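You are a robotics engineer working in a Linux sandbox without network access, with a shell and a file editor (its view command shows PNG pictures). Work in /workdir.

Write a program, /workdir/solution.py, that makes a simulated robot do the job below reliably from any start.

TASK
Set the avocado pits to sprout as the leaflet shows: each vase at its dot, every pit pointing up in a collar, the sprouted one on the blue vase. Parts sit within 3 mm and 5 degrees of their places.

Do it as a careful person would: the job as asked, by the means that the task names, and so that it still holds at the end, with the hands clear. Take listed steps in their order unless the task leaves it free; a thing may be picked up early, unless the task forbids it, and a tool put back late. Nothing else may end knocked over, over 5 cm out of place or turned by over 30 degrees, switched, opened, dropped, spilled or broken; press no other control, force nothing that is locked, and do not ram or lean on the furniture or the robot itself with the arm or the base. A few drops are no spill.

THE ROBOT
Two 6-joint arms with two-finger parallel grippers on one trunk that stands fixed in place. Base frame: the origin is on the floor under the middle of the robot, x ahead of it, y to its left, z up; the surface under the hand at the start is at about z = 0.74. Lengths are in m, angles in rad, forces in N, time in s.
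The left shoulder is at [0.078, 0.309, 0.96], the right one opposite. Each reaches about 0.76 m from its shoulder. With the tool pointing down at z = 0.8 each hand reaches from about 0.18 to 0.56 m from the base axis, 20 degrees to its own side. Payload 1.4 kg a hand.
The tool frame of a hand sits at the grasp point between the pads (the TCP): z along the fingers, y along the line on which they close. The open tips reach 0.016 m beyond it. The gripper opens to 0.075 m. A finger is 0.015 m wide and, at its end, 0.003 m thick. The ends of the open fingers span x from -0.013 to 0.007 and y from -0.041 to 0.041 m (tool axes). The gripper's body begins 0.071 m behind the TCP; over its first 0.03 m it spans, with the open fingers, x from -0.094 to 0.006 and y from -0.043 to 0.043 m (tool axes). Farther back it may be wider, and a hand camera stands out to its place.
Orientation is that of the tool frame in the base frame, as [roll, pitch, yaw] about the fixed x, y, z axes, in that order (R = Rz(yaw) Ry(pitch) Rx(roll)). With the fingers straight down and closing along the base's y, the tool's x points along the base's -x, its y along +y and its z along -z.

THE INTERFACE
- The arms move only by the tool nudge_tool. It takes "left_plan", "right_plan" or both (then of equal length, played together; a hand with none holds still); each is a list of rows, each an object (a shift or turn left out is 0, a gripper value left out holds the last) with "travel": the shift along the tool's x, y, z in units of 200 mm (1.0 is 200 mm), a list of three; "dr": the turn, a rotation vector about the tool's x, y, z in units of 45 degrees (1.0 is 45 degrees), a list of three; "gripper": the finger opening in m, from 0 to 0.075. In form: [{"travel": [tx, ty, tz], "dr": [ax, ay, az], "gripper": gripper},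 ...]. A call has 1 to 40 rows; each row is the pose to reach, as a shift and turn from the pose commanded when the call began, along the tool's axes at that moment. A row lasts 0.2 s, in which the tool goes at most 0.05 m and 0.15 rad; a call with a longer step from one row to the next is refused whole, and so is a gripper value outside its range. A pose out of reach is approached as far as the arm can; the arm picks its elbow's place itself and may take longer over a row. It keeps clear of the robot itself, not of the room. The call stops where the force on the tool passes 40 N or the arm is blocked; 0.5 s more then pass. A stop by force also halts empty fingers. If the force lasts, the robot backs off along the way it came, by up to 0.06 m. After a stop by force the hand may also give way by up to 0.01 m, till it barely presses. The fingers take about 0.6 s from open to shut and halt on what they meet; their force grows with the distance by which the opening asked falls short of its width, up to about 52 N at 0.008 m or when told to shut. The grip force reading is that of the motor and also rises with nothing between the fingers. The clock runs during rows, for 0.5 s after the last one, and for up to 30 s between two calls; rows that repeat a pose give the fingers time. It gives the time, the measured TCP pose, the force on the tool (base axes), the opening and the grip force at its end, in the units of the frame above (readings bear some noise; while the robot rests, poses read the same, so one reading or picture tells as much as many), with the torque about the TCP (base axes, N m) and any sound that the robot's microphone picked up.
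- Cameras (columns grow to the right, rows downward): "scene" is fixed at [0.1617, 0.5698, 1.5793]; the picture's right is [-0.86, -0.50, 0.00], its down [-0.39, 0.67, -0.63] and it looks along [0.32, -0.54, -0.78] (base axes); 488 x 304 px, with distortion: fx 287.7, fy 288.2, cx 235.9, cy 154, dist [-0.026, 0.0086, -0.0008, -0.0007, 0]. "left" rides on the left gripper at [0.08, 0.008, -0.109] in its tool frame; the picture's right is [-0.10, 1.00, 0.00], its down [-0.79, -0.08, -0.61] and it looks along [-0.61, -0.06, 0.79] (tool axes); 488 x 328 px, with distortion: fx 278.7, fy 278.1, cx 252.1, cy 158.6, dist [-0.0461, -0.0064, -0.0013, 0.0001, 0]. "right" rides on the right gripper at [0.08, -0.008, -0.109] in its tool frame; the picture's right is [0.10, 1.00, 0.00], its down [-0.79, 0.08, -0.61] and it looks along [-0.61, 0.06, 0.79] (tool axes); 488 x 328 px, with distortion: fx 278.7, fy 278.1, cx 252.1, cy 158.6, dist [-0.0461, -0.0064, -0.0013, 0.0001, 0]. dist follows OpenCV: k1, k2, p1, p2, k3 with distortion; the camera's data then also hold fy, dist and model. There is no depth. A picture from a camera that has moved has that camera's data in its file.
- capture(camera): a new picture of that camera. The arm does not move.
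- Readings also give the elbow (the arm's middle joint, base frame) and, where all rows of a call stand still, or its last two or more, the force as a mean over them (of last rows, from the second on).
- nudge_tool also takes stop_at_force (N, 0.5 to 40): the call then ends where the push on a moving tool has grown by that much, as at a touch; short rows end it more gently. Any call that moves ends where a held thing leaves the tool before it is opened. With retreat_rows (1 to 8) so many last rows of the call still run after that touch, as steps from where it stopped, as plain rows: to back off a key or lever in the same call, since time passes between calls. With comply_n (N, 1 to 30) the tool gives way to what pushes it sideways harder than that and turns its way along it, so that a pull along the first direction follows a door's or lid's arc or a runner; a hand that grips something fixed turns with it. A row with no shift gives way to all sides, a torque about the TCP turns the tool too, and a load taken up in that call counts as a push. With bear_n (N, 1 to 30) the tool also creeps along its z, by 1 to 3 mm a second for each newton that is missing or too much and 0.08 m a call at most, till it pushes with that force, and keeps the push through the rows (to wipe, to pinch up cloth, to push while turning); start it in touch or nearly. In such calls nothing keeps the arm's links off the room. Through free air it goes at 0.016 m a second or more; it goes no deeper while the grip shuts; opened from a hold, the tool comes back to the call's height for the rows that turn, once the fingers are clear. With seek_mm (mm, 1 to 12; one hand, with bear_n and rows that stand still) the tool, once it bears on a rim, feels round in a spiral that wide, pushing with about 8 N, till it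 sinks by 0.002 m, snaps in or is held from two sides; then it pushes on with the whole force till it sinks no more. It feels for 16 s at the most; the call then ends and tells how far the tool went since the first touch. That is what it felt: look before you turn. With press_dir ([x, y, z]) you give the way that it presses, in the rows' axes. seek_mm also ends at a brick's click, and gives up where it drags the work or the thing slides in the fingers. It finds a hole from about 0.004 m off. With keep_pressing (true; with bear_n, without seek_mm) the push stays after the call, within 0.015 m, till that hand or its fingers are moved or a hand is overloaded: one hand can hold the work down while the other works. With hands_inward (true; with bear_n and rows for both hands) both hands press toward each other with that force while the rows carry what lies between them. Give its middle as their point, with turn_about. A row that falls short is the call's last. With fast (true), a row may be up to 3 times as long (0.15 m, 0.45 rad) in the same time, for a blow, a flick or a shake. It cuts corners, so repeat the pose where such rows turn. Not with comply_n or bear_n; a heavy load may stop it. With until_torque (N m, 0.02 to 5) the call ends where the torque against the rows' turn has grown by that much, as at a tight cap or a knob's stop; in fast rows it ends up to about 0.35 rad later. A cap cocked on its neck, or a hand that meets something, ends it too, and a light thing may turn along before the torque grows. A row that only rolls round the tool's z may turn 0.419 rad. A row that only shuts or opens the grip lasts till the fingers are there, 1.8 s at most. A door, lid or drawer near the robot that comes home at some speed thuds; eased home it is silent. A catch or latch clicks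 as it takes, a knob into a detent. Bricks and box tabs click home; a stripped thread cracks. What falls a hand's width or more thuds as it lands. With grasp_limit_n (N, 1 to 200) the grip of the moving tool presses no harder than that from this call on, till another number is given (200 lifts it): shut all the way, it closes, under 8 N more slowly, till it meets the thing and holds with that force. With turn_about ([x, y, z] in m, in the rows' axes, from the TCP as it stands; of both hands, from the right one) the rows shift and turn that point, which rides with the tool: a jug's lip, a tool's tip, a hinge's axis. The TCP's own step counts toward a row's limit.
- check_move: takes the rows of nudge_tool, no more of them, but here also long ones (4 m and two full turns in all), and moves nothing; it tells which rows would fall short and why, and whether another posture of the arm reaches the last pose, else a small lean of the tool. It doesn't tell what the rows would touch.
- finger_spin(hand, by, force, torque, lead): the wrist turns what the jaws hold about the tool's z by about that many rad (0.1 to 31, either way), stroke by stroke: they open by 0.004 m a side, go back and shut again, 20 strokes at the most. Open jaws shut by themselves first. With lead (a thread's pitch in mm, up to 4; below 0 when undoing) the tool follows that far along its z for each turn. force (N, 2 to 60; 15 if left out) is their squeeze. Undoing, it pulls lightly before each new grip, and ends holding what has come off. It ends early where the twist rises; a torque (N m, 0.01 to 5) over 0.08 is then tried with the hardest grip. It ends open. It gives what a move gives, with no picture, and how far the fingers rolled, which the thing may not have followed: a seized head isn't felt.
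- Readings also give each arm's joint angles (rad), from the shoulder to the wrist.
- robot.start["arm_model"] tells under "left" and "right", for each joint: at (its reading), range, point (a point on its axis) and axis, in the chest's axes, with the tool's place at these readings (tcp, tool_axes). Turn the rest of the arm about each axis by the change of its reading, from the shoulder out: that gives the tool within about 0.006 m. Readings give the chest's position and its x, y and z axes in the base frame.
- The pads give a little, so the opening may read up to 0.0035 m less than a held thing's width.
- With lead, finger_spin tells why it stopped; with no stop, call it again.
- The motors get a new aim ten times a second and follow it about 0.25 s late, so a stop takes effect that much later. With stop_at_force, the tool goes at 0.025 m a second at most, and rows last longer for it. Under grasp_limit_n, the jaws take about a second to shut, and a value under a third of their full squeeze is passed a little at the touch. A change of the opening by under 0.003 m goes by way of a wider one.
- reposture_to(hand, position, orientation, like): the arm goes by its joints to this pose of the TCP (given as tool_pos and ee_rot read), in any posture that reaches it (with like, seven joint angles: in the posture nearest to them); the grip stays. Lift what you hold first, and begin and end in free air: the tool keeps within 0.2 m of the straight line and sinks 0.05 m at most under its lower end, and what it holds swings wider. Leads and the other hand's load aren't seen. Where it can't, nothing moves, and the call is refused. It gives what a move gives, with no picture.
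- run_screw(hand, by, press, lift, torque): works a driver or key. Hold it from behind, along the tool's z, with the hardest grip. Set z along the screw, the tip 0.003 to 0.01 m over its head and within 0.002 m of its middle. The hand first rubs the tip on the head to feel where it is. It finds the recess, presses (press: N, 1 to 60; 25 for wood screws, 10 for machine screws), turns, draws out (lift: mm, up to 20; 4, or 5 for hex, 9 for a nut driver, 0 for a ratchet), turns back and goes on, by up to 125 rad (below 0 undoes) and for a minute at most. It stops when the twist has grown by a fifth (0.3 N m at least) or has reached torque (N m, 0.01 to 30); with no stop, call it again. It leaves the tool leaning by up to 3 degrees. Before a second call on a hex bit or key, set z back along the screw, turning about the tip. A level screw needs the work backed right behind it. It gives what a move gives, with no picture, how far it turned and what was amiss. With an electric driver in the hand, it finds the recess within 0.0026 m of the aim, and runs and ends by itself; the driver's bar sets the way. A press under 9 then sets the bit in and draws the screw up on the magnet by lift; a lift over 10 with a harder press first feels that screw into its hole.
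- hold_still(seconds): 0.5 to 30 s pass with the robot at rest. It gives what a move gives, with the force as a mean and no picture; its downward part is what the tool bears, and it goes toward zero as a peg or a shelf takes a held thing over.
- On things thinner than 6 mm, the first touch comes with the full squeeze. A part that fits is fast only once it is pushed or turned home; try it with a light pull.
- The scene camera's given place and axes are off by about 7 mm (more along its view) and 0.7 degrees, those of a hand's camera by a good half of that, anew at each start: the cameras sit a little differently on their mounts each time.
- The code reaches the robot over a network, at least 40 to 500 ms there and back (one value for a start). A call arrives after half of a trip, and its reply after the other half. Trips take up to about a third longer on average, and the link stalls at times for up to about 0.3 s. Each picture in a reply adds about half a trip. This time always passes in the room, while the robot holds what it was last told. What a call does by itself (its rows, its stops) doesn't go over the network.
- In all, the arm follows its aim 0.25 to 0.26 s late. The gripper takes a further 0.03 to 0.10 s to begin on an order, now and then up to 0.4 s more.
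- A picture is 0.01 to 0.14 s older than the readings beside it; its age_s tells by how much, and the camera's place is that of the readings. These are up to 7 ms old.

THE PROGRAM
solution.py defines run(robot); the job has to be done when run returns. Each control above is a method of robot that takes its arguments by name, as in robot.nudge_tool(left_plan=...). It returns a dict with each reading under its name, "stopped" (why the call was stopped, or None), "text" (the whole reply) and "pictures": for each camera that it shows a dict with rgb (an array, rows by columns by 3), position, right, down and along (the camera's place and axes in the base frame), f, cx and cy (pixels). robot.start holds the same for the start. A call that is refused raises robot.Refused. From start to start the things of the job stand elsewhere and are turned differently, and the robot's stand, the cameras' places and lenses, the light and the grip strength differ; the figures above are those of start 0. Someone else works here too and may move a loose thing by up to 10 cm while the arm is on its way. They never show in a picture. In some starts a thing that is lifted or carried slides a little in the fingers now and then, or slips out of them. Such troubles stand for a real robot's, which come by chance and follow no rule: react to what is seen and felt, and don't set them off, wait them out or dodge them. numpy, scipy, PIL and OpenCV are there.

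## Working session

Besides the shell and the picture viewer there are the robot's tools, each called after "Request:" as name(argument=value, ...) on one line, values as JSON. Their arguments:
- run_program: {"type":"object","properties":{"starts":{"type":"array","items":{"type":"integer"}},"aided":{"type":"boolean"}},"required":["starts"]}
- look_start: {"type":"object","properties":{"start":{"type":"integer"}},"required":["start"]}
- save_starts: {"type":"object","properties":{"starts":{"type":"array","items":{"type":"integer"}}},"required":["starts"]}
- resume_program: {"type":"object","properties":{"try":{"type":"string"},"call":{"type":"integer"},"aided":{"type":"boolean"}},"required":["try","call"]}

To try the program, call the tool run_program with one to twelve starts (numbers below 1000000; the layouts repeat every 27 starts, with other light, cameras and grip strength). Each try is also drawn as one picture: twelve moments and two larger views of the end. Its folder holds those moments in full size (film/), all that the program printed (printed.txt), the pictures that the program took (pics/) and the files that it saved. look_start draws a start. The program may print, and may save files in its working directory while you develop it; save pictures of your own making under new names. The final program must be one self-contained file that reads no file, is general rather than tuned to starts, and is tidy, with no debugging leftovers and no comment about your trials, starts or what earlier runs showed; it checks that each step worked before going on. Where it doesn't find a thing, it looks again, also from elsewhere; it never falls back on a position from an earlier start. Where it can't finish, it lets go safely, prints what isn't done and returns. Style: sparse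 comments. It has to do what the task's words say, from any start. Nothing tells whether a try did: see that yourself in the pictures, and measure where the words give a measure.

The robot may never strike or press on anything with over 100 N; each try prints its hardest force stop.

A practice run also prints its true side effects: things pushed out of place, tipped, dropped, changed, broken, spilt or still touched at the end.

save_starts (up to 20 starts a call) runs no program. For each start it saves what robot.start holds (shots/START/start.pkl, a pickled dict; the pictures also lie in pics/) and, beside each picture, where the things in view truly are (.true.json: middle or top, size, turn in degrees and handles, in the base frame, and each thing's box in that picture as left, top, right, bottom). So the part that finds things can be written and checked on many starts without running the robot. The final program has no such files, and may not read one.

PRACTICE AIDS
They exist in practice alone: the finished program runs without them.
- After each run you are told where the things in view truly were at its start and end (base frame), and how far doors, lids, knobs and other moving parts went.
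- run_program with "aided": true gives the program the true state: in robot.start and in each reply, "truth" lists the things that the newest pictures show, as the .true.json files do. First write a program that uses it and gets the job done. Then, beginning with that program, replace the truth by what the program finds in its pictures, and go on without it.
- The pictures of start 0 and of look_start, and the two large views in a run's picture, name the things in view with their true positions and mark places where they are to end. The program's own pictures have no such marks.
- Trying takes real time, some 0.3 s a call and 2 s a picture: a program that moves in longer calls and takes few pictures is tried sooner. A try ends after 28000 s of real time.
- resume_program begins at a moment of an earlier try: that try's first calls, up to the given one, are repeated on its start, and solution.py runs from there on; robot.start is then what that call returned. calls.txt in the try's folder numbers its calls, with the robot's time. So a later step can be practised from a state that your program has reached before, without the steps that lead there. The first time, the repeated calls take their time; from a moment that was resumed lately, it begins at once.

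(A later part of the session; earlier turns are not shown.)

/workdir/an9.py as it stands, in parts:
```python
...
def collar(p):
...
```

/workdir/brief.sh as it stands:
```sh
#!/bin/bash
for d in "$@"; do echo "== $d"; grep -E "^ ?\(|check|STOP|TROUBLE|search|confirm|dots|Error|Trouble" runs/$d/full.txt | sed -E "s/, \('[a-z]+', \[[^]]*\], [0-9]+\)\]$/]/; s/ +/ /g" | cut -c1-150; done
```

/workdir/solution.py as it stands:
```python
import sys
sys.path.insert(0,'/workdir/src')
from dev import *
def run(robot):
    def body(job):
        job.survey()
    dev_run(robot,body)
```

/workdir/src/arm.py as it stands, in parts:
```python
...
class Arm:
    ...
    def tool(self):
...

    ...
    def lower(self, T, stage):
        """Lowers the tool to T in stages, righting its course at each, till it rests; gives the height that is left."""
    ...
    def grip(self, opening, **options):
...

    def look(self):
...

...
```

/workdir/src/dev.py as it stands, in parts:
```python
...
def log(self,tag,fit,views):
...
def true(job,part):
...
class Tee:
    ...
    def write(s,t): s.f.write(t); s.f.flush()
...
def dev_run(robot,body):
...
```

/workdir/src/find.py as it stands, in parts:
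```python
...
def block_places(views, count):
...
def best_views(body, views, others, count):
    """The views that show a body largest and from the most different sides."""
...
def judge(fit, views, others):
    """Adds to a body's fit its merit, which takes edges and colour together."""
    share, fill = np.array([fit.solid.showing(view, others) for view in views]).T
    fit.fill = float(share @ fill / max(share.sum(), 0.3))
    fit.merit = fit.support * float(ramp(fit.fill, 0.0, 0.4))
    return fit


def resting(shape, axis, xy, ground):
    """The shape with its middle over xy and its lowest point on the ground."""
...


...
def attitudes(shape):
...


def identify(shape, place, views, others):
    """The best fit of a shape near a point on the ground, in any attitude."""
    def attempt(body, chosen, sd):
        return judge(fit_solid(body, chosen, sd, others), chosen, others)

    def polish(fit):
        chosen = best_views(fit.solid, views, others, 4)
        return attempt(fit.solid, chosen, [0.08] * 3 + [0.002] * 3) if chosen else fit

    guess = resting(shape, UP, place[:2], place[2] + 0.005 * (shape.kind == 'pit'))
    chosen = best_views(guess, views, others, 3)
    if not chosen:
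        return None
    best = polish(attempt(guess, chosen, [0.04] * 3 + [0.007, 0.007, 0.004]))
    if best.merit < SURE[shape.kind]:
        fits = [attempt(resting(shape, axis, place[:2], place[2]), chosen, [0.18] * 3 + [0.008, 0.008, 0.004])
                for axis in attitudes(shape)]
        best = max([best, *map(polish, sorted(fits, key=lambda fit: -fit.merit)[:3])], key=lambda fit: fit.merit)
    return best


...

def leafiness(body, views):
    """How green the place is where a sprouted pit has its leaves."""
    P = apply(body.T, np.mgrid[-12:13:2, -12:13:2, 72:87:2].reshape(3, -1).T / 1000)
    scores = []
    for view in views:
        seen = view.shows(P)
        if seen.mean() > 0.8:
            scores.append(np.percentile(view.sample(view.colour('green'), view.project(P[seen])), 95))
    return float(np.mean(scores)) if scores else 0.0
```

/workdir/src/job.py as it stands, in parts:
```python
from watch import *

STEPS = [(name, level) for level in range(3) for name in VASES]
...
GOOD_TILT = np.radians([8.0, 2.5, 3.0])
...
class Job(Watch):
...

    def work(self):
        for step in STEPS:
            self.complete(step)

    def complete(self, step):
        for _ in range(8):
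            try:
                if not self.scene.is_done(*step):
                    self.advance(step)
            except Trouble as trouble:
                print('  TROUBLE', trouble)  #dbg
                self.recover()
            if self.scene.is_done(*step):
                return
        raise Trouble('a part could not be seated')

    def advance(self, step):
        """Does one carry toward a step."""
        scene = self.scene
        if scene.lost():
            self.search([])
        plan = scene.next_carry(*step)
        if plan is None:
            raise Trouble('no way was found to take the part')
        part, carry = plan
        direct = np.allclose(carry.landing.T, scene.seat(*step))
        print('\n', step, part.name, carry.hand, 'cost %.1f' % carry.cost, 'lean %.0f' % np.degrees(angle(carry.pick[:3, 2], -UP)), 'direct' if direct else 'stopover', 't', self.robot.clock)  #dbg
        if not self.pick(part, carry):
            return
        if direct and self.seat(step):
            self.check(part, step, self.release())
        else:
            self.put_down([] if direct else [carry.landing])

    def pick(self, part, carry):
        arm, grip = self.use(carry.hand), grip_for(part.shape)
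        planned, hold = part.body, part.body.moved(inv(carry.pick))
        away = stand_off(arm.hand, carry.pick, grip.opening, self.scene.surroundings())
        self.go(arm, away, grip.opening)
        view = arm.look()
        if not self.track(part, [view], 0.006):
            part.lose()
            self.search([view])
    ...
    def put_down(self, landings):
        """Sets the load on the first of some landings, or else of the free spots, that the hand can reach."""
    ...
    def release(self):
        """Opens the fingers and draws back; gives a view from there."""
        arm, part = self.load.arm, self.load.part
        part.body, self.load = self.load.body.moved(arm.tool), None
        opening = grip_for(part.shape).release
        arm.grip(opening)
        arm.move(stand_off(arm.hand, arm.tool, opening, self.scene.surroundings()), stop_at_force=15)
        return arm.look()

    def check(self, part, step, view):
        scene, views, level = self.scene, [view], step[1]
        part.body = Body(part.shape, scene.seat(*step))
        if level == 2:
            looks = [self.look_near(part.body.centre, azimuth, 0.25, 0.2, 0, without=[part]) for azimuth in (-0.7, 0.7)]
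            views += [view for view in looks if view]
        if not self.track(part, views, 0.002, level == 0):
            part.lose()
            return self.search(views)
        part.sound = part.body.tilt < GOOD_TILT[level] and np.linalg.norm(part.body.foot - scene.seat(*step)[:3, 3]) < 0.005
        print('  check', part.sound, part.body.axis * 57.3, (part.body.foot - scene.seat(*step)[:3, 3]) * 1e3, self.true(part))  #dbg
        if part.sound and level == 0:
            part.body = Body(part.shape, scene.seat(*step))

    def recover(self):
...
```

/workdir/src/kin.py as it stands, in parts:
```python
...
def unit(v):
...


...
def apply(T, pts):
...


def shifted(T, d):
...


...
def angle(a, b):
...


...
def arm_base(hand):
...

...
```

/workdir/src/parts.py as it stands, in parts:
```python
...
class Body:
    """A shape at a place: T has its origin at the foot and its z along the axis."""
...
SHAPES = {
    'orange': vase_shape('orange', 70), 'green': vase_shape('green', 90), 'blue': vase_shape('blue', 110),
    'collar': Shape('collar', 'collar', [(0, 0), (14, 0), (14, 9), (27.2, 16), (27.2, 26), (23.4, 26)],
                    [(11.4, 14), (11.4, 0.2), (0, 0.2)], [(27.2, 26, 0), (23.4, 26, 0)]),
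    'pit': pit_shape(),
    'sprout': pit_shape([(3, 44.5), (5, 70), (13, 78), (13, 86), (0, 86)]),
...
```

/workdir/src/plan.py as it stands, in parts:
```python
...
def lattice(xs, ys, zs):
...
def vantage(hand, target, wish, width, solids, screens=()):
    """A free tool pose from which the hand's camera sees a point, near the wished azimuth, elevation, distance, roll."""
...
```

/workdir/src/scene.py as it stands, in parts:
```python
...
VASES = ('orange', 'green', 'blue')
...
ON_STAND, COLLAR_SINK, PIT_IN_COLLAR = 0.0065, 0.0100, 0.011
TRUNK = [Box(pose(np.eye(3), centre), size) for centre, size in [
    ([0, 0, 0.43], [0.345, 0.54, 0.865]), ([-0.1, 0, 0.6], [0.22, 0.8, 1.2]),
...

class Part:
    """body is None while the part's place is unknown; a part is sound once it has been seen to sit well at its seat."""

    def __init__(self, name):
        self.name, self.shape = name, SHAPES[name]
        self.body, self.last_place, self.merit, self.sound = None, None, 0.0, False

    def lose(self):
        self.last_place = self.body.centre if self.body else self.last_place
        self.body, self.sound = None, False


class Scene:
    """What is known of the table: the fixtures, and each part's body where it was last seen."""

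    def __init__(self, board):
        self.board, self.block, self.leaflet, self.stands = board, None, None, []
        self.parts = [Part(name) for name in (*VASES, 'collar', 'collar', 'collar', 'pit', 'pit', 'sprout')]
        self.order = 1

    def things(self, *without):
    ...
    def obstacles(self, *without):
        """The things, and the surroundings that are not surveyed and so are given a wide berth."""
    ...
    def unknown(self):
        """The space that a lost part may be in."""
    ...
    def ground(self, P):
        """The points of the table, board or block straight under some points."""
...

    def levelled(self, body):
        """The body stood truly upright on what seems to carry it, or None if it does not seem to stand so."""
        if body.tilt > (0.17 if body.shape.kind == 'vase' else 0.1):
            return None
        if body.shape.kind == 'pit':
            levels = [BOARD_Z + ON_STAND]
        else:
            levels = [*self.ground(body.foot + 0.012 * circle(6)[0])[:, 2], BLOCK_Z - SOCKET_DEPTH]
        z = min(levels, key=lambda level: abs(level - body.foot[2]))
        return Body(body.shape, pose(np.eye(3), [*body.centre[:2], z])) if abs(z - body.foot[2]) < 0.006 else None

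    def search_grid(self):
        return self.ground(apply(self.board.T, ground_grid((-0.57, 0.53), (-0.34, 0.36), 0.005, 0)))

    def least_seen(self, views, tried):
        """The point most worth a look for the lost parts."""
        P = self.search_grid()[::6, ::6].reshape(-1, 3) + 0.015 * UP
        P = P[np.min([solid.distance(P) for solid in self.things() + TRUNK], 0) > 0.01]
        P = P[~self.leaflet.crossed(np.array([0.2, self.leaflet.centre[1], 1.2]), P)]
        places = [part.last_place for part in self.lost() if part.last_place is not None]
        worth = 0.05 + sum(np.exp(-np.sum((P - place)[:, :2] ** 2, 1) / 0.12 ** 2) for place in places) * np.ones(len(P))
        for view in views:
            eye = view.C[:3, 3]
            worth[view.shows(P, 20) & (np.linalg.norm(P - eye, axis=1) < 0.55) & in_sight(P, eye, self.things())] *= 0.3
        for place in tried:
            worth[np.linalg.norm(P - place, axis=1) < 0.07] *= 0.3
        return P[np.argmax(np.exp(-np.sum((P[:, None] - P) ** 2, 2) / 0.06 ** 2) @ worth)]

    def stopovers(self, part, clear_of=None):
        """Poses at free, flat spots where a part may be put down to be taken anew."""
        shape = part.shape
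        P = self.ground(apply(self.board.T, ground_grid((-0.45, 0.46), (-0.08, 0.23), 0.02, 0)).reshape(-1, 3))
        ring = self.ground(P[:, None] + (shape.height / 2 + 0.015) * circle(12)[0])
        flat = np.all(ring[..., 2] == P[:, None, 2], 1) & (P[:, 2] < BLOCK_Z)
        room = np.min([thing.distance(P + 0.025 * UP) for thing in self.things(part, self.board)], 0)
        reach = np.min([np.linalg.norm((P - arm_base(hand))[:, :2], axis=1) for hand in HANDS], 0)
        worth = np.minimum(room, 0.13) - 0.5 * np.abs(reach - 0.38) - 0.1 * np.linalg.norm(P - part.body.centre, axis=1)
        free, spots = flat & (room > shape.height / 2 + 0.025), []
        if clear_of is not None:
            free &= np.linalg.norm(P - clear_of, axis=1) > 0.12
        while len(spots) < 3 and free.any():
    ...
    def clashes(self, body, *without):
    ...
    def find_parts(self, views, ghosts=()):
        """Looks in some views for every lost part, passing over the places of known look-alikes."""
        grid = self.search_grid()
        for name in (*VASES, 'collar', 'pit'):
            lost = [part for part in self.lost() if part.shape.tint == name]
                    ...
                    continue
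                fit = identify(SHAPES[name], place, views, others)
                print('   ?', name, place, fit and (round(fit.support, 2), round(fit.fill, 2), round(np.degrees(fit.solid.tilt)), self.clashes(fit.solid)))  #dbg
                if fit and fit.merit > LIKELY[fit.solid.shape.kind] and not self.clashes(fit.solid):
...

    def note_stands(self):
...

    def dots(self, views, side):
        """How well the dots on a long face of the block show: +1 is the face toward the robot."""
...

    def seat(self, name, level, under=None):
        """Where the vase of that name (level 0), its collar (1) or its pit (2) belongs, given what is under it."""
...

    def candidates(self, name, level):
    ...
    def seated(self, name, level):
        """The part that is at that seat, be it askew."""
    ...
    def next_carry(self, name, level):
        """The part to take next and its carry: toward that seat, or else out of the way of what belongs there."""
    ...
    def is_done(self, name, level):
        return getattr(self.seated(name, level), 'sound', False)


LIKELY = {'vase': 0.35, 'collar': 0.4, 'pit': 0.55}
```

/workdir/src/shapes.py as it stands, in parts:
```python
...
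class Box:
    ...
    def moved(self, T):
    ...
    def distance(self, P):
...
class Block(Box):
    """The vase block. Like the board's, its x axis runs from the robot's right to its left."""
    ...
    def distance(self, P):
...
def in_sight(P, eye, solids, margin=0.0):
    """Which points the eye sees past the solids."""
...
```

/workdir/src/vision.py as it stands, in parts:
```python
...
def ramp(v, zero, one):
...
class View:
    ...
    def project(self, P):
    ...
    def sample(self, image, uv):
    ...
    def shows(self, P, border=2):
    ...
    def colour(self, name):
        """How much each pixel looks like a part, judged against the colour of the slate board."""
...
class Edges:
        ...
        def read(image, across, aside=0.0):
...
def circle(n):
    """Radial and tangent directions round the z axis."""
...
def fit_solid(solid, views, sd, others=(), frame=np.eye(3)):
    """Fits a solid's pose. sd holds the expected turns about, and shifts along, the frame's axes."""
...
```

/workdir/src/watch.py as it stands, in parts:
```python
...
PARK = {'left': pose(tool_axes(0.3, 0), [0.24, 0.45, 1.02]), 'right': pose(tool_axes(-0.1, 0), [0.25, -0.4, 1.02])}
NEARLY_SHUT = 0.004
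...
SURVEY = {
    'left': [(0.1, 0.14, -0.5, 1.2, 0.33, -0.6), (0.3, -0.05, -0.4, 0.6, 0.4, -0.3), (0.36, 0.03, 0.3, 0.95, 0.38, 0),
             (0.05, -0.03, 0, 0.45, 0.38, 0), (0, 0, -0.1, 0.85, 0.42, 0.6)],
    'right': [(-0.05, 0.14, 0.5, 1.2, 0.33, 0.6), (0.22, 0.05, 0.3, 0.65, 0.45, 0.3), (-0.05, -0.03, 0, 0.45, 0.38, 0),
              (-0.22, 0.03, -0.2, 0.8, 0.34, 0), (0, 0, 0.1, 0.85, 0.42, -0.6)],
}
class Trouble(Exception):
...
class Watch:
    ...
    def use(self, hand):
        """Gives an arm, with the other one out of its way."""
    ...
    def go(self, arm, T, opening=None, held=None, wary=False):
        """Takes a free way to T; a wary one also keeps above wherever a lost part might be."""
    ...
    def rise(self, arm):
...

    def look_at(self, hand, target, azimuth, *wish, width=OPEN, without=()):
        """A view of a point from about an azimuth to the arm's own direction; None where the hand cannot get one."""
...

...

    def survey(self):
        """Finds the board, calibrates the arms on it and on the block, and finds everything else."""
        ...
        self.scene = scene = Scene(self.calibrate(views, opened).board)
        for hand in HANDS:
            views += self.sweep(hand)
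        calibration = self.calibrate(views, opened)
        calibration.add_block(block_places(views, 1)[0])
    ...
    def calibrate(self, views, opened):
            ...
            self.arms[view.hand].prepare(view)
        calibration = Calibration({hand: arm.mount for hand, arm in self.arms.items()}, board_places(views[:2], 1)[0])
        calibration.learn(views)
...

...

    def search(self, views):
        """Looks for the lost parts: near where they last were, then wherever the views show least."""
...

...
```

```bash
cd /workdir; export OMP_NUM_THREADS=1 OPENBLAS_NUM_THREADS=1; cp -r src src_bak1; python - <<'E'
def sub(f,a,b,c=1):
    s=open(f).read(); assert a in s,(f,a); open(f,'w').write(s.replace(a,b,c))
def cut(f,a,b,new=''):
    s=open(f).read(); i=s.index(a); j=s.index(b,i) if b else len(s); open(f,'w').write(s[:i]+new+s[j:])
cut('src/find.py','def identify(','def leafiness')
sub('src/find.py',"fit.merit = fit.support * float(ramp(fit.fill, 0.0, 0.4))","fit.merit = fit.support * float(ramp(fit.fill, 0.0, 0.28 if fit.solid.shape.kind == 'collar' else 0.4))")
sub('src/scene.py',"TRUNK = [","""# The merits at which a fit counts as a likely, and as a sure, find.
LIKELY = {'vase': 0.35, 'collar': 0.42, 'pit': 0.55}
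SURE = {'vase': 0.6, 'collar': 0.66, 'pit': 0.72}
TRUNK = [""")
cut('src/scene.py',"\n\nLIKELY = {'vase': 0.35, 'collar': 0.4, 'pit': 0.55}",None)
cut('src/scene.py','class Part:','class Scene','''class Part:
    """body is None while the part's place is unknown. sound tells if it sits well at its seat; None until checked."""

    def __init__(self, name):
        self.name, self.shape = name, SHAPES[name]
        self.body, self.last_place, self.merit, self.sound = None, None, 0.0, None

    def lose(self):
        self.last_place = self.body.centre if self.body else self.last_place
        self.body, self.sound = None, None


''')
cut('src/scene.py','    def levelled(','    def search_grid','''    def levelled(self, body):
        """The body stood upright, or a vase laid flat, on what seems to carry it; None if it does not rest so."""
        shape, levels = body.shape, self.ground(body.centre + 0.012 * circle(6)[0])[:, 2]
        if shape.kind == 'vase' and abs(body.axis[2]) < 0.06:
            axis = unit(body.axis * [1, 1, 0])
        elif body.tilt < (0.17 if shape.kind == 'vase' else 0.1):
            axis, levels = UP, [BOARD_Z + ON_STAND] if shape.kind == 'pit' else [*levels, BLOCK_Z - SOCKET_DEPTH]
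        else:
            return None
        rest = min((resting(shape, axis, body.centre[:2], z) for z in levels), key=lambda b: abs(b.centre - body.centre)[2])
        return rest if abs(rest.centre - body.centre)[2] < 0.006 else None

    def upheld(self, body, others):
        """Whether a body touches things all round its middle, as it must to stay where it is."""
        P = apply(body.T, body.shape.skin)
        gaps = np.min([P[:, 2] - TABLE_Z, *[thing.distance(P) for thing in others]], 0)
        touches = P[gaps < (0.011 if body.shape.kind == 'pit' else 0.005)] - body.centre
        return len(touches) > 0 and (touches @ circle(12)[0].T).max(0).min() > -0.008

    def refit(self, body, views, sd, others):
        fit = judge(fit_solid(body, views, sd, others), views, others)
        fit.merit *= 1.0 if self.upheld(fit.solid, others) else 0.5
        return fit

    def identify(self, shape, place, views, others):
        """The best fit of a shape near a point on the ground, in any attitude."""
        def polish(fit):
            nearest = best_views(fit.solid, views, others, 4)
            return self.refit(fit.solid, nearest, [0.08] * 3 + [0.002] * 3, others) if nearest else fit

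        levels = set(self.ground(place + 0.015 * circle(6)[0])[:, 2] + ON_STAND * (shape.kind == 'pit'))
        guesses = [resting(shape, UP, place[:2], z) for z in levels]
        chosen = best_views(guesses[0], views, others, 3)
        if not chosen:
            return None
        fits = [polish(self.refit(guess, chosen, [0.04] * 3 + [0.007, 0.007, 0.004], others)) for guess in guesses]
        if max(fit.merit for fit in fits) < SURE[shape.kind]:
            tipped = [self.refit(resting(shape, axis, place[:2], place[2]), chosen, [0.18] * 3 + [0.008, 0.008, 0.004], others)
                      for axis in attitudes(shape)]
            fits += map(polish, sorted(tipped, key=lambda fit: -fit.support * (fit.fill > 0.1))[:4])
        return max(fits, key=lambda fit: fit.merit)

''')
sub('src/scene.py',"fit = identify(SHAPES[name], place, views, others)","fit = self.identify(SHAPES[name], place, views, others)")
sub('src/scene.py',"(round(fit.support, 2), round(fit.fill, 2), round(np.degrees","(round(fit.support, 2), round(fit.fill, 2), round(fit.merit, 2), round(np.degrees")
sub('src/scene.py',"        return getattr(self.seated(name, level), 'sound', False)","        return bool(getattr(self.seated(name, level), 'sound', None))")

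sub('src/watch.py',"""        self.search(views)
        scene.note_stands()
        dots = scene.dots(views, 1)
        print('dots', dots)  #dbg
        scene.order = 1 if np.nanmean(dots) > 0.12 else -1
""","""        self.search(views, thorough=True)
        scene.note_stands()
        scene.order = self.read_dots(views)

    def read_dots(self, views):
        \"\"\"+1 if the block's dots face the robot, -1 if that face is blank and so the dots are on the far one.\"\"\"
        face = apply(self.scene.block.T, [0, BLOCK_SIZE[1] / 2 + 0.025, 0.01])
        for azimuth in (0.0, 0.5, -0.5, 1.0):
            dots = self.scene.dots(views)
            print('dots', dots)  #dbg
            if len(dots) > 1 and not 0.05 < np.median(dots) < 0.2:
                return 1 if np.median(dots) > 0.12 else -1
            views = views + self.looks(face, [azimuth], 0.6, 0.26)
        raise Trouble('the dots could not be read')
""")
cut('src/scene.py','    def dots(','    def seat(','''    def dots(self, views):
        """For each dot's place in sight on the block's near face, how much it has that dot's colour."""
        scores, span = [], np.arange(-4, 5, 2) / 1000
        for k, name in zip((1, 0, -1), VASES):
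            P = apply(self.block.T, lattice(k * SOCKET_PITCH + span, [BLOCK_SIZE[1] / 2 + 0.001], span))
            seen = [view.sample(view.colour(name), view.project(P)).mean() for view in views
                    if unit(view.C[:3, 3] - P[12]) @ self.block.T[:3, 1] > 0.3 and view.shows(P).all() and
                    in_sight(P, view.C[:3, 3], self.things(self.block), 0.003).all()]
            scores += [np.median(seen)] if seen else []
        return scores

''')
cut('src/watch.py','    def look_at(','    def survey','''    def look_at(self, hand, target, azimuth, *wish, without=()):
        """A view of a point from about an azimuth to the arm's own direction; None where the hand cannot get one."""
        x, y, _ = target - arm_base(hand)
        wary = bool(self.scene.lost())
        solids = self.obstacles(hand) + [self.scene.unknown()] * wary
        T = vantage(hand, target, (np.arctan2(y, x) + azimuth, *wish), NEARLY_SHUT, solids, self.scene.things(*without))
        if T is None:
            return None
        arm = self.use(hand)
        self.go(arm, T, NEARLY_SHUT, wary=wary)
        return arm.look()

    def looks(self, target, azimuths, elevation, distance, without=()):
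        """A view of a point from each azimuth, by whichever hand is better placed."""
        views = []
        for azimuth in azimuths:
            hands = sorted(HANDS, key=lambda hand: np.linalg.norm(target - arm_base(hand)) - 0.1 * (hand == self.busy))
            tries = (self.look_at(hand, target, azimuth, elevation, distance, 0, without=without) for hand in hands)
            views.append(next(filter(None, tries), None))
        return list(filter(None, views))

    def sweep(self):
        """Views of the whole work area, by both hands."""
        hands, scene = sorted(HANDS, key=lambda hand: hand != self.busy), self.scene
        views = [self.look_at(hand, apply(scene.board.T, [left, near, 0.04]), *wish, without=[scene.block, *scene.parts])
                 for hand in hands for left, near, *wish in SURVEY[hand]]
        return list(filter(None, views))

''')
sub('src/watch.py',"""        for hand in HANDS:
            views += self.sweep(hand)
""","""        views += self.sweep()
""")
cut('src/watch.py','    def search(',None,'''    def search(self, views, thorough=False):
        """Looks for the lost parts: near where they last were, then wherever the views show least.

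        Each find gets a closer look, unless it is a sure one from thorough views.
        """
        scene, ghosts, tried = self.scene, [], []
        for _ in range(12):
            lost = scene.lost()
            if views:
                scene.find_parts(views, ghosts)
            for part in lost:
                if part.body and not (thorough and part.merit > SURE[part.shape.kind]):
                    place = part.body.centre
                    ghosts += [] if self.confirm(part, views) else [place]
            if not scene.lost():
                return
            tried.append(scene.least_seen(views, tried))
            print('   search', [part.name for part in scene.lost()], tried[-1])  #dbg
            views += self.looks(tried[-1], [RNG.uniform(-0.6, 0.6)], 0.95, 0.36)

    def confirm(self, part, views):
        """Takes a close look at a part, adding to the views; False if it proves to be something else."""
        body, scene, others = part.body, self.scene, self.scene.things(part)
        views += self.looks(body.centre, (-0.5, 0.5), 0.9, 0.26, [part])
        chosen = best_views(body, views, others, 3)
        fits = [scene.refit(body, chosen, [0.1] * 3 + [0.006] * 3, others)] if chosen else []
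        if not fits or fits[0].merit < SURE[part.shape.kind]:
            fits.append(scene.identify(part.shape, scene.ground(body.centre), views, others))
        fit = max(filter(None, fits), key=lambda fit: fit.merit, default=None)
        print('   confirm', part.name, body.centre, round(part.merit, 2), [(round(f.support, 2), round(f.fill, 2), round(f.merit, 2), round(np.degrees(f.solid.tilt))) for f in fits if f])  #dbg
        fit and self.log('confirm', fit, chosen[:1])  #dbg
        if fit is None or fit.support < 0.5 or fit.merit < 0.3 or scene.clashes(fit.solid, part):
            part.body = None
            return False
        part.body = scene.levelled(fit.solid) or fit.solid
        return True

    def track(self, part, views, shift=0.004, level=True):
        """Measures a part anew near where it is thought to be; False if it is not there."""
        others, body = self.scene.things(part), part.body
        fits = [self.scene.refit(body, views, [0.08] * 3 + [shift] * 3, others)]
        rest = level and self.scene.levelled(fits[0].solid if fits[0].support > 0.45 else body)
        if rest:
            lean = 0.02 if body.shape.kind == 'pit' else 0.004
            fits.append(self.scene.refit(rest, views, [lean, lean, 0.05, shift, shift, 0.001], others))
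        fit = fits[-1] if fits[-1].support > fits[0].support - 0.12 else fits[0]
        print('    track', part.name, [(f.count, round(f.support, 2), round(f.fill, 2), round(float(np.degrees(f.solid.tilt)), 1)) for f in fits], (fit.solid.centre - body.centre) * 1e3)  #dbg
        self.log('track ' + part.name, fit, views)  #dbg
        if fit.support < (0.35 if fit.fill > 0.2 else 0.5):
            return False
        part.body = fit.solid
        return True

    def review(self, views):
        """Checks that the block and the parts are still where they were thought to be."""
        scene = self.scene
        others = scene.things(scene.block, scene.board)
        if fit_solid(scene.block, views, [0.001] * 6, others).support < 0.45:
            guesses = [scene.block, Block.at(block_places(views, 1)[0])]
            fits = [fit_solid(guess, views, [1e-4, 1e-4, 0.03, 0.005, 0.005, 1e-4], others) for guess in guesses]
            scene.block = max(fits, key=lambda fit: fit.support).solid
            print('   block', [f.support for f in fits], scene.block.centre)  #dbg
        for part in scene.parts:
            known = part.body
            chosen = known and best_views(known, views, scene.things(part), 3)
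            if chosen and not self.track(part, chosen, level=not part.sound):
                part.lose()
            elif part.sound:
                still = np.linalg.norm(part.body.centre - known.centre) < 0.004 and part.body.tilt < 0.09
                part.body, part.sound = known, still or None
        self.search(views)
''')

cut('src/job.py','    def work(','    def pick(','''    def work(self):
        for _ in range(3):
            for step in STEPS:
                self.complete(step)
            block = self.scene.block
            self.review(self.looks(block.centre + 0.09 * UP, (-0.4, 0.4), 0.45, 0.3, self.scene.parts))
            if not self.undone():
                return
        for step in STEPS:
            self.complete(step)

    def undone(self):
        return [step for step in STEPS if self.scene is None or not self.scene.is_done(*step)]

    def complete(self, step):
        upset = False
        for _ in range(10):
            try:
                if upset:
                    self.unload()
                    self.review(self.sweep())
                    upset = False
                waiting = [earlier for earlier in self.undone() if STEPS.index(earlier) <= STEPS.index(step)]
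                if not waiting:
                    return
                self.advance(waiting[0])
            except Trouble as trouble:
                print('  TROUBLE', trouble)  #dbg
                upset = True
        if step in self.undone():
            raise Trouble('a part could not be seated')

    def advance(self, step):
        """Does one carry, or one check, toward a step."""
        scene = self.scene
        if scene.lost():
            self.search([])
        if getattr(scene.seated(*step), 'sound', False) is None:
            return self.check(scene.seated(*step), step, [])
        plan = scene.next_carry(*step)
        if plan is None:
            for part in scene.candidates(*step):
                if part.body and not part.sound:
                    self.confirm(part, [])
            raise Trouble('no way was found to take the part')
        part, carry = plan
        direct = np.allclose(carry.landing.T, scene.seat(*step))
        print('\\n', step, part.name, carry.hand, 'cost %.1f' % carry.cost, 'h %.3f' % carry.height, 'lean %.0f' % np.degrees(angle(carry.pick[:3, 2], -UP)), 'direct' if direct else 'stopover', 't %.0f' % self.robot.clock)  #dbg
        if not self.pick(part, carry):
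            return
        if direct and self.seat(step):
            view = self.release()
            part.body = Body(part.shape, scene.seat(*step))
            self.check(part, step, [view])
        else:
            self.put_down([] if direct else [carry.landing])

''')
cut('src/job.py','    def check(',None,'''    def check(self, part, step, views):
        """Measures how a part sits at its seat."""
        seat, level = self.scene.seat(*step), step[1]
        if level == 2 or not views:
            views += self.looks(part.body.centre, (-0.7, 0.7), 0.25, 0.2, [part])
        if not views or not self.track(part, views, 0.002, level == 0):
            part.lose()
            return self.search(views)
        part.sound = bool(part.body.tilt < GOOD_TILT[level] and np.linalg.norm(part.body.foot - seat[:3, 3]) < 0.005)
        print('  check', part.sound, part.body.axis * 57.3, (part.body.foot - seat[:3, 3]) * 1e3, self.true(part))  #dbg
        if part.sound and level == 0:
            part.body = Body(part.shape, seat)

    def unload(self):
        """Puts down what the fingers still hold, or else notes it as lost."""
        load = self.load
        if load and load.arm.grip(0) and load.arm.width > 0.012:
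            self.put_down([])
        elif load:
            load.part.body, self.load = load.body.moved(load.arm.tool), None
            load.part.lose()

    def finish(self):
        """Lets go of any load and takes the hands clear."""
        with suppress(Trouble):
            self.unload()
        if self.load:
            arm = self.load.arm
            arm.lower(shifted(arm.tool, (TABLE_Z - arm.tool[2, 3]) * UP), 0.01)
            self.release()
        if self.scene and self.busy:
            arm = self.arms[self.busy]
            try:
                self.go(arm, PARK[self.busy])
            except Trouble:
                self.rise(arm)


def run(robot):
    job = Job(robot)
    for stage in (job.start, job.finish):
        try:
            stage()
        except Exception as trouble:
            print('Stopped:', trouble)
    left = ['%s %s' % (('the', 'a collar on the', 'a pit on the')[level], name + ' vase') for name, level in job.undone()]
    print('Not in place: ' + ', '.join(left) if left else 'All three pits are set to sprout.')
''')
sub('src/job.py','from watch import *','from contextlib import suppress\nfrom watch import *')
sub('src/job.py','''    def work(self):
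        for _ in range(3):''','''    def work(self):
        self.survey()
        for _ in range(3):''')
sub('src/job.py','(job.start, job.finish)','(job.work, job.finish)')
sub('src/job.py',"        part.body, self.load = self.load.body.moved(arm.tool), None\n","        part.body, part.sound, self.load = self.load.body.moved(arm.tool), None, None\n")
E
cat > main_dev.py <<'E'
import sys
sys.path.insert(0,'/workdir/src')
from dev import *
def run(robot):
    def body(job):
        try: job.work()
        finally: job.finish()
    dev_run(robot,body)
E
cp main_dev.py solution.py
cat > build.py <<'E'
import re,sys
mods='kin vision shapes parts calib arm find plan scene watch job'.split()
head='''"""Sets avocado pits to sprout: three vases in the block, a collar on each, and a pit upright in each collar.

The hand cameras are calibrated on the fingers, the slate board and the block. Every part is found by fitting its
outline to pictures, measured again before it is taken and while it is held, and checked once it is in its seat.
"""
from contextlib import suppress
from functools import partial

import cv2
import numpy as np
from scipy.ndimage import distance_transform_edt, gaussian_filter1d, maximum_filter
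from scipy.spatial.transform import Rotation
'''
titles=dict(kin='Geometry and kinematics',vision='Pictures and edge fitting',shapes='The gripper and the fixtures',parts='The parts',calib='Calibration',arm='Arm motion',find='Finding things in pictures',plan='Planning ways and grasps',scene='The scene',watch='Looking',job='The job')
out=[head]
for m in mods:
    L=[l for l in open(f'/workdir/src/{m}.py').read().split('\n') if not l.endswith('#dbg') and not re.match(r'(from \S+ )?import ',l)]
    body=re.sub(r'\n\n\n(    )',r'\n\n\1','\n'.join(L).strip('\n'))
    out.append('\n\n# ---- %s ----\n\n%s\n'%(titles[m],body))
open(sys.argv[1] if sys.argv[1:] else '/workdir/solution.py','w').write(''.join(out))
E
python build.py final.py && python -c "import final" && wc final.py; python -m pyflakes final.py 2>&1 | head
```

```text
 1963 11757 93175 final.py
python3.13: No module named pyflakes
```

Request:
run_program(starts=[7,15,24], aided=true)

```text
start 7: the program ran to its end; ended at 608 s after 377 calls; force stops 0; side effects: none; picture: runs/018_start7/film.png
truly, at the start (base frame, m): stone vase block middle [0.546, 0.033, 0.767], turned 88.0 degrees; orange sprouting vase middle [0.51, 0.293, 0.787], turned 127.0 degrees; white pit collar middle [0.378, 0.118, 0.765], turned -38.0 degrees; plain avocado pit middle [0.445, -0.21, 0.781], turned -90.0 degrees; green sprouting vase middle [0.423, 0.226, 0.797], turned -46.0 degrees; white pit collar middle [0.38, 0.028, 0.765], turned 58.0 degrees; plain avocado pit middle [0.525, -0.275, 0.781], turned -90.0 degrees; blue sprouting vase middle [0.647, 0.409, 0.763], turned 179.0 degrees; white pit collar middle [0.335, -0.071, 0.753], turned -168.0 degrees; sprouted avocado pit middle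 [0.606, -0.21, 0.801], turned -90.0 degrees; short slate board middle [0.525, 0.0, 0.751], turned -90.0 degrees
truly, at the end (base frame, m): stone vase block middle [0.546, 0.033, 0.767], turned 88.0 degrees; orange sprouting vase middle [0.543, -0.062, 0.799], turned 82.0 degrees; white pit collar middle [0.551, 0.128, 0.877], turned -26.0 degrees; plain avocado pit middle [0.546, 0.032, 0.878], turned -52.0 degrees; green sprouting vase middle [0.547, 0.033, 0.809], turned -63.0 degrees; white pit collar middle [0.546, 0.032, 0.857], turned 73.0 degrees; plain avocado pit middle [0.542, -0.062, 0.858], turned -61.0 degrees; blue sprouting vase middle [0.55, 0.127, 0.819], turned 179.0 degrees; white pit collar middle [0.542, -0.062, 0.837], turned 179.0 degrees; sprouted avocado pit middle [0.551, 0.127, 0.919], turned -68.0 degrees
cpu 30 pics 115 done 111111111 trouble 0 [165]    track sprout [(91, 0.81, 0.68, 1.1)] [0.03 0.94 0.8

start 15: the program ran to its end; ended at 639 s after 363 calls; force stops 0; side effects: none; picture: runs/018_start15/film.png
truly, at the start (base frame, m): stone vase block middle [0.555, 0.05, 0.767], turned -90.0 degrees; orange sprouting vase middle [0.571, 0.375, 0.787], turned 21.0 degrees; white pit collar middle [0.435, 0.14, 0.765], turned -90.0 degrees; plain avocado pit middle [0.445, -0.16, 0.781], turned -90.0 degrees; green sprouting vase middle [0.428, 0.214, 0.797], turned 133.0 degrees; white pit collar middle [0.349, 0.119, 0.753], turned -104.0 degrees; plain avocado pit middle [0.525, -0.225, 0.781], turned -90.0 degrees; blue sprouting vase middle [0.759, 0.28, 0.764], turned -94.0 degrees; white pit collar middle [0.399, -0.027, 0.765], turned 162.0 degrees; sprouted avocado pit middle [0.606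, -0.16, 0.801], turned -90.0 degrees; red tape gun middle [0.374, 0.719, 0.769], turned 10.0 degrees
truly, at the end (base frame, m): stone vase block middle [0.555, 0.05, 0.767], turned -90.0 degrees; orange sprouting vase middle [0.556, 0.145, 0.799], turned 12.0 degrees; white pit collar middle [0.556, 0.145, 0.837], turned -92.0 degrees; plain avocado pit middle [0.556, 0.145, 0.858], turned -56.0 degrees; green sprouting vase middle [0.556, 0.05, 0.809], turned 116.0 degrees; white pit collar middle [0.557, -0.045, 0.877], turned -106.0 degrees; plain avocado pit middle [0.557, 0.051, 0.878], turned -67.0 degrees; blue sprouting vase middle [0.556, -0.045, 0.819], turned -54.0 degrees; white pit collar middle [0.557, 0.051, 0.857], turned 178.0 degrees; sprouted avocado pit middle [0.557, -0.044, 0.919], turned -84.0 degrees
cpu 36 pics 116 done 111111111 trouble 1 [162]    track sprout [(96, 0.76, 0.71, 0.7)] [-0.42 -0.12

start 24: the program ran to its end; ended at 1489 s after 850 calls; force stops 0; side effects: none; picture: runs/018_start24/film.png
truly, at the start (base frame, m): stone vase block middle [0.533, 0.102, 0.767], turned 88.0 degrees; orange sprouting vase middle [0.513, 0.324, 0.787], turned 39.0 degrees; white pit collar middle [0.404, 0.113, 0.765], turned 31.0 degrees; plain avocado pit middle [0.445, -0.21, 0.781], turned -90.0 degrees; green sprouting vase middle [0.441, 0.224, 0.797], turned -19.0 degrees; white pit collar middle [0.435, 0.0, 0.765], turned -90.0 degrees; plain avocado pit middle [0.525, -0.275, 0.781], turned -90.0 degrees; blue sprouting vase middle [0.765, 0.235, 0.764], turned -91.0 degrees; white pit collar middle [0.359, -0.021, 0.758], turned -90.0 degrees; sprouted avocado pit middle [0.606, -0.21, 0.801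], turned -90.0 degrees; short slate board middle [0.525, 0.0, 0.751], turned -90.0 degrees
truly, at the end (base frame, m): stone vase block middle [0.533, 0.102, 0.767], turned 88.0 degrees; orange sprouting vase middle [0.324, 0.03, 0.764], turned 89.0 degrees; white pit collar middle [0.534, 0.101, 0.857], turned 39.0 degrees; plain avocado pit middle [0.512, -0.085, 0.768], turned 102.0 degrees; green sprouting vase middle [0.534, 0.101, 0.809], turned -30.0 degrees; white pit collar middle [0.527, -0.088, 0.781], turned 80.0 degrees; plain avocado pit middle [0.534, 0.101, 0.878], turned -53.0 degrees; blue sprouting vase middle [0.536, 0.197, 0.819], turned -90.0 degrees; white pit collar middle [0.535, 0.196, 0.877], turned -89.0 degrees; sprouted avocado pit middle [0.445, -0.212, 0.801], turned -121.0 degrees; red tape gun middle [0.374, 0.669, 0.769], turned 10.0 degrees
truly, parts that move: brown carton right wall turns from 90 (shut) to 0 (open) degrees: 2 at the start, 2 to 2 on the way, 2 at the end; brown carton right bottom flap turns from 90 (shut) to 0 (open) degrees: -0 at the start, -0 to -0 on the way, -0 at the end; brown carton back top flap turns from 90 (shut) to 0 (open) degrees: 0 at the start, 0 to 0 on the way, 0 at the end; brown carton back wall turns from 90 (shut) to 0 (open) degrees: 178 at the start, 178 to 178 on the way, 178 at the end; brown carton back bottom flap turns from 90 (shut) to 0 (open) degrees: 0 at the start, 0 to 0 on the way, 0 at the end
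cpu 92 pics 259 done 011011010 trouble 9 watch.Trouble: a part could not be seated
```

```bash
cd /workdir; ./brief.sh 018_start24 | cut -c1-170; ./brief.sh 018_start15 | grep -B3 -A6 TROUBLE
```

```text
== 018_start24
dots [np.float32(0.0), np.float32(0.0), np.float32(0.0)]
 ('orange', 0) orange left cost 0.3 h 0.037 lean 40 direct t 61
[11] check True [-0.03 0.01 57.3 ] [ 1.77 -1.06 -0.19] [('orange', [0.531, 0.007, 0.799], 0)]
 ('green', 0) green left cost 0.3 h 0.057 lean 40 direct t 118
[31] check True [ 0.04 -0.03 57.3 ] [ 1.62 -2.12 0.25] [('green', [0.533, 0.101, 0.809], 0)]
 ('blue', 0) blue left cost 12.9 h 0.009 lean 43 stopover t 167
 ('blue', 0) blue left cost 0.8 h 0.077 lean 19 direct t 207
[48] check True [ 0.03 0.02 57.3 ] [ 1.4 -0.9 0.01] [('blue', [0.536, 0.197, 0.819], 0)]
 ('orange', 1) collar left cost 0.1 h 0.021 lean 25 direct t 254
[60] check True [-0.27 0.3 57.3 ] [1.02 0.09 0.08] [('white', [0.531, 0.007, 0.837], 0)]
 ('green', 1) collar left cost 0.1 h 0.021 lean 25 direct t 294
[72] check True [-0.25 0.1 57.3 ] [ 0.92 -1.91 0.93] [('white', [0.534, 0.1, 0.857], 0)]
 ('blue', 1) collar left cost 0.3 h 0.021 lean 52 direct t 334
[84] check True [-0.49 0.13 57.3 ] [-0.04 0.25 0.7 ] [('white', [0.536, 0.197, 0.877], 0)]
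 ('orange', 2) pit left cost 1.3 h 0.019 lean 40 direct t 372
[96] check True [-0.9 0.21 57.29] [ 1.07 -0.98 1.02] [('plain', [0.532, 0.007, 0.858], 1)]
 ('green', 2) pit right cost 1.5 h 0.019 lean 55 direct t 419
[110] check True [ 1.18 0.65 57.28] [-0.34 -0.03 -0.16] [('plain', [0.535, 0.101, 0.878], 1)]
 ('blue', 2) sprout right cost 2.3 h 0.019 lean 60 direct t 483
[117] TROUBLE the seat is not where it was
 confirm orange [0.53 0. 0.8 ] 0.62 [(0.65, 0.54, 0.65, 72)]
[147] confirm collar [ 0.54 -0.08 0.78] 0.61 [(0.72, 0.7, 0.72, 132)]
[148] search ['pit'] [ 0.79 -0.44 0.76]
 confirm pit [ 0.52 -0.08 0.77] 0.61 [(0.53, 0.88, 0.53, 99), (0.59, 0.88, 0.59, 113)]
[150] check False [-24.38 -48.79 17.58] [11.1 16.89 25.2 ] [('orange', [0.524, -0.006, 0.803], 71)]
 ('orange', 0) orange left cost 4.3 h 0.037 lean 15 direct t 640
[162] TROUBLE the seat is not where it was
 ('orange', 0) orange left cost 2.0 h 0.037 lean 24 direct t 753
[202] TROUBLE the seat is not where it was
 ('orange', 0) orange left cost 2.0 h 0.037 lean 24 direct t 866
[242] TROUBLE the seat is not where it was
 ('orange', 0) orange left cost 2.0 h 0.037 lean 24 direct t 975
[282] TROUBLE the seat is not where it was
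 ('orange', 0) orange left cost 2.0 h 0.037 lean 24 direct t 1086
[322] TROUBLE the seat is not where it was
 ('orange', 0) orange left cost 2.0 h 0.037 lean 24 direct t 1198
[368] TROUBLE the seat is not where it was
 ('orange', 0) orange left cost 2.0 h 0.037 lean 24 direct t 1309
[408] TROUBLE the seat is not where it was
 ('orange', 0) orange left cost 2.0 h 0.037 lean 24 direct t 1418
[448] TROUBLE the seat is not where it was
 raise Trouble('a part could not be seated')
watch.Trouble: a part could not be seated
[53] check True [-0.41 0.1 57.3 ] [ 1.77 -0.3 0.38] [('white', [0.557, 0.145, 0.837], 0)]
 ('green', 1) collar left cost 0.1 h 0.021 lean 25 direct t 303
[56] STOP stopped in row 1 (left hand): the held thing left the tool; the commanded pose is now the measured one [0.6 1.1 0.4] 0.0261 
 TROUBLE the left arm found no free way
 confirm collar [ 0.39 -0.02 0.77] 0.82 [(0.83, 0.39, 0.83, 0)]
 ('green', 1) collar left cost 0.1 h 0.021 lean 25 direct t 379
[93] check True [-0.08 0.03 57.3 ] [ 2.18 -0.17 0.9 ] [('white', [0.556, 0.05, 0.857], 0)]
 ('blue', 1) collar right cost 0.2 h 0.021 lean 40 direct t 422
[105] check True [-0.53 0.04 57.3 ] [0.87 0.06 0.08] [('white', [0.557, -0.044, 0.877], 0)]
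 ('orange', 2) pit left cost 1.3 h 0.019 lean 40 direct t 466
```

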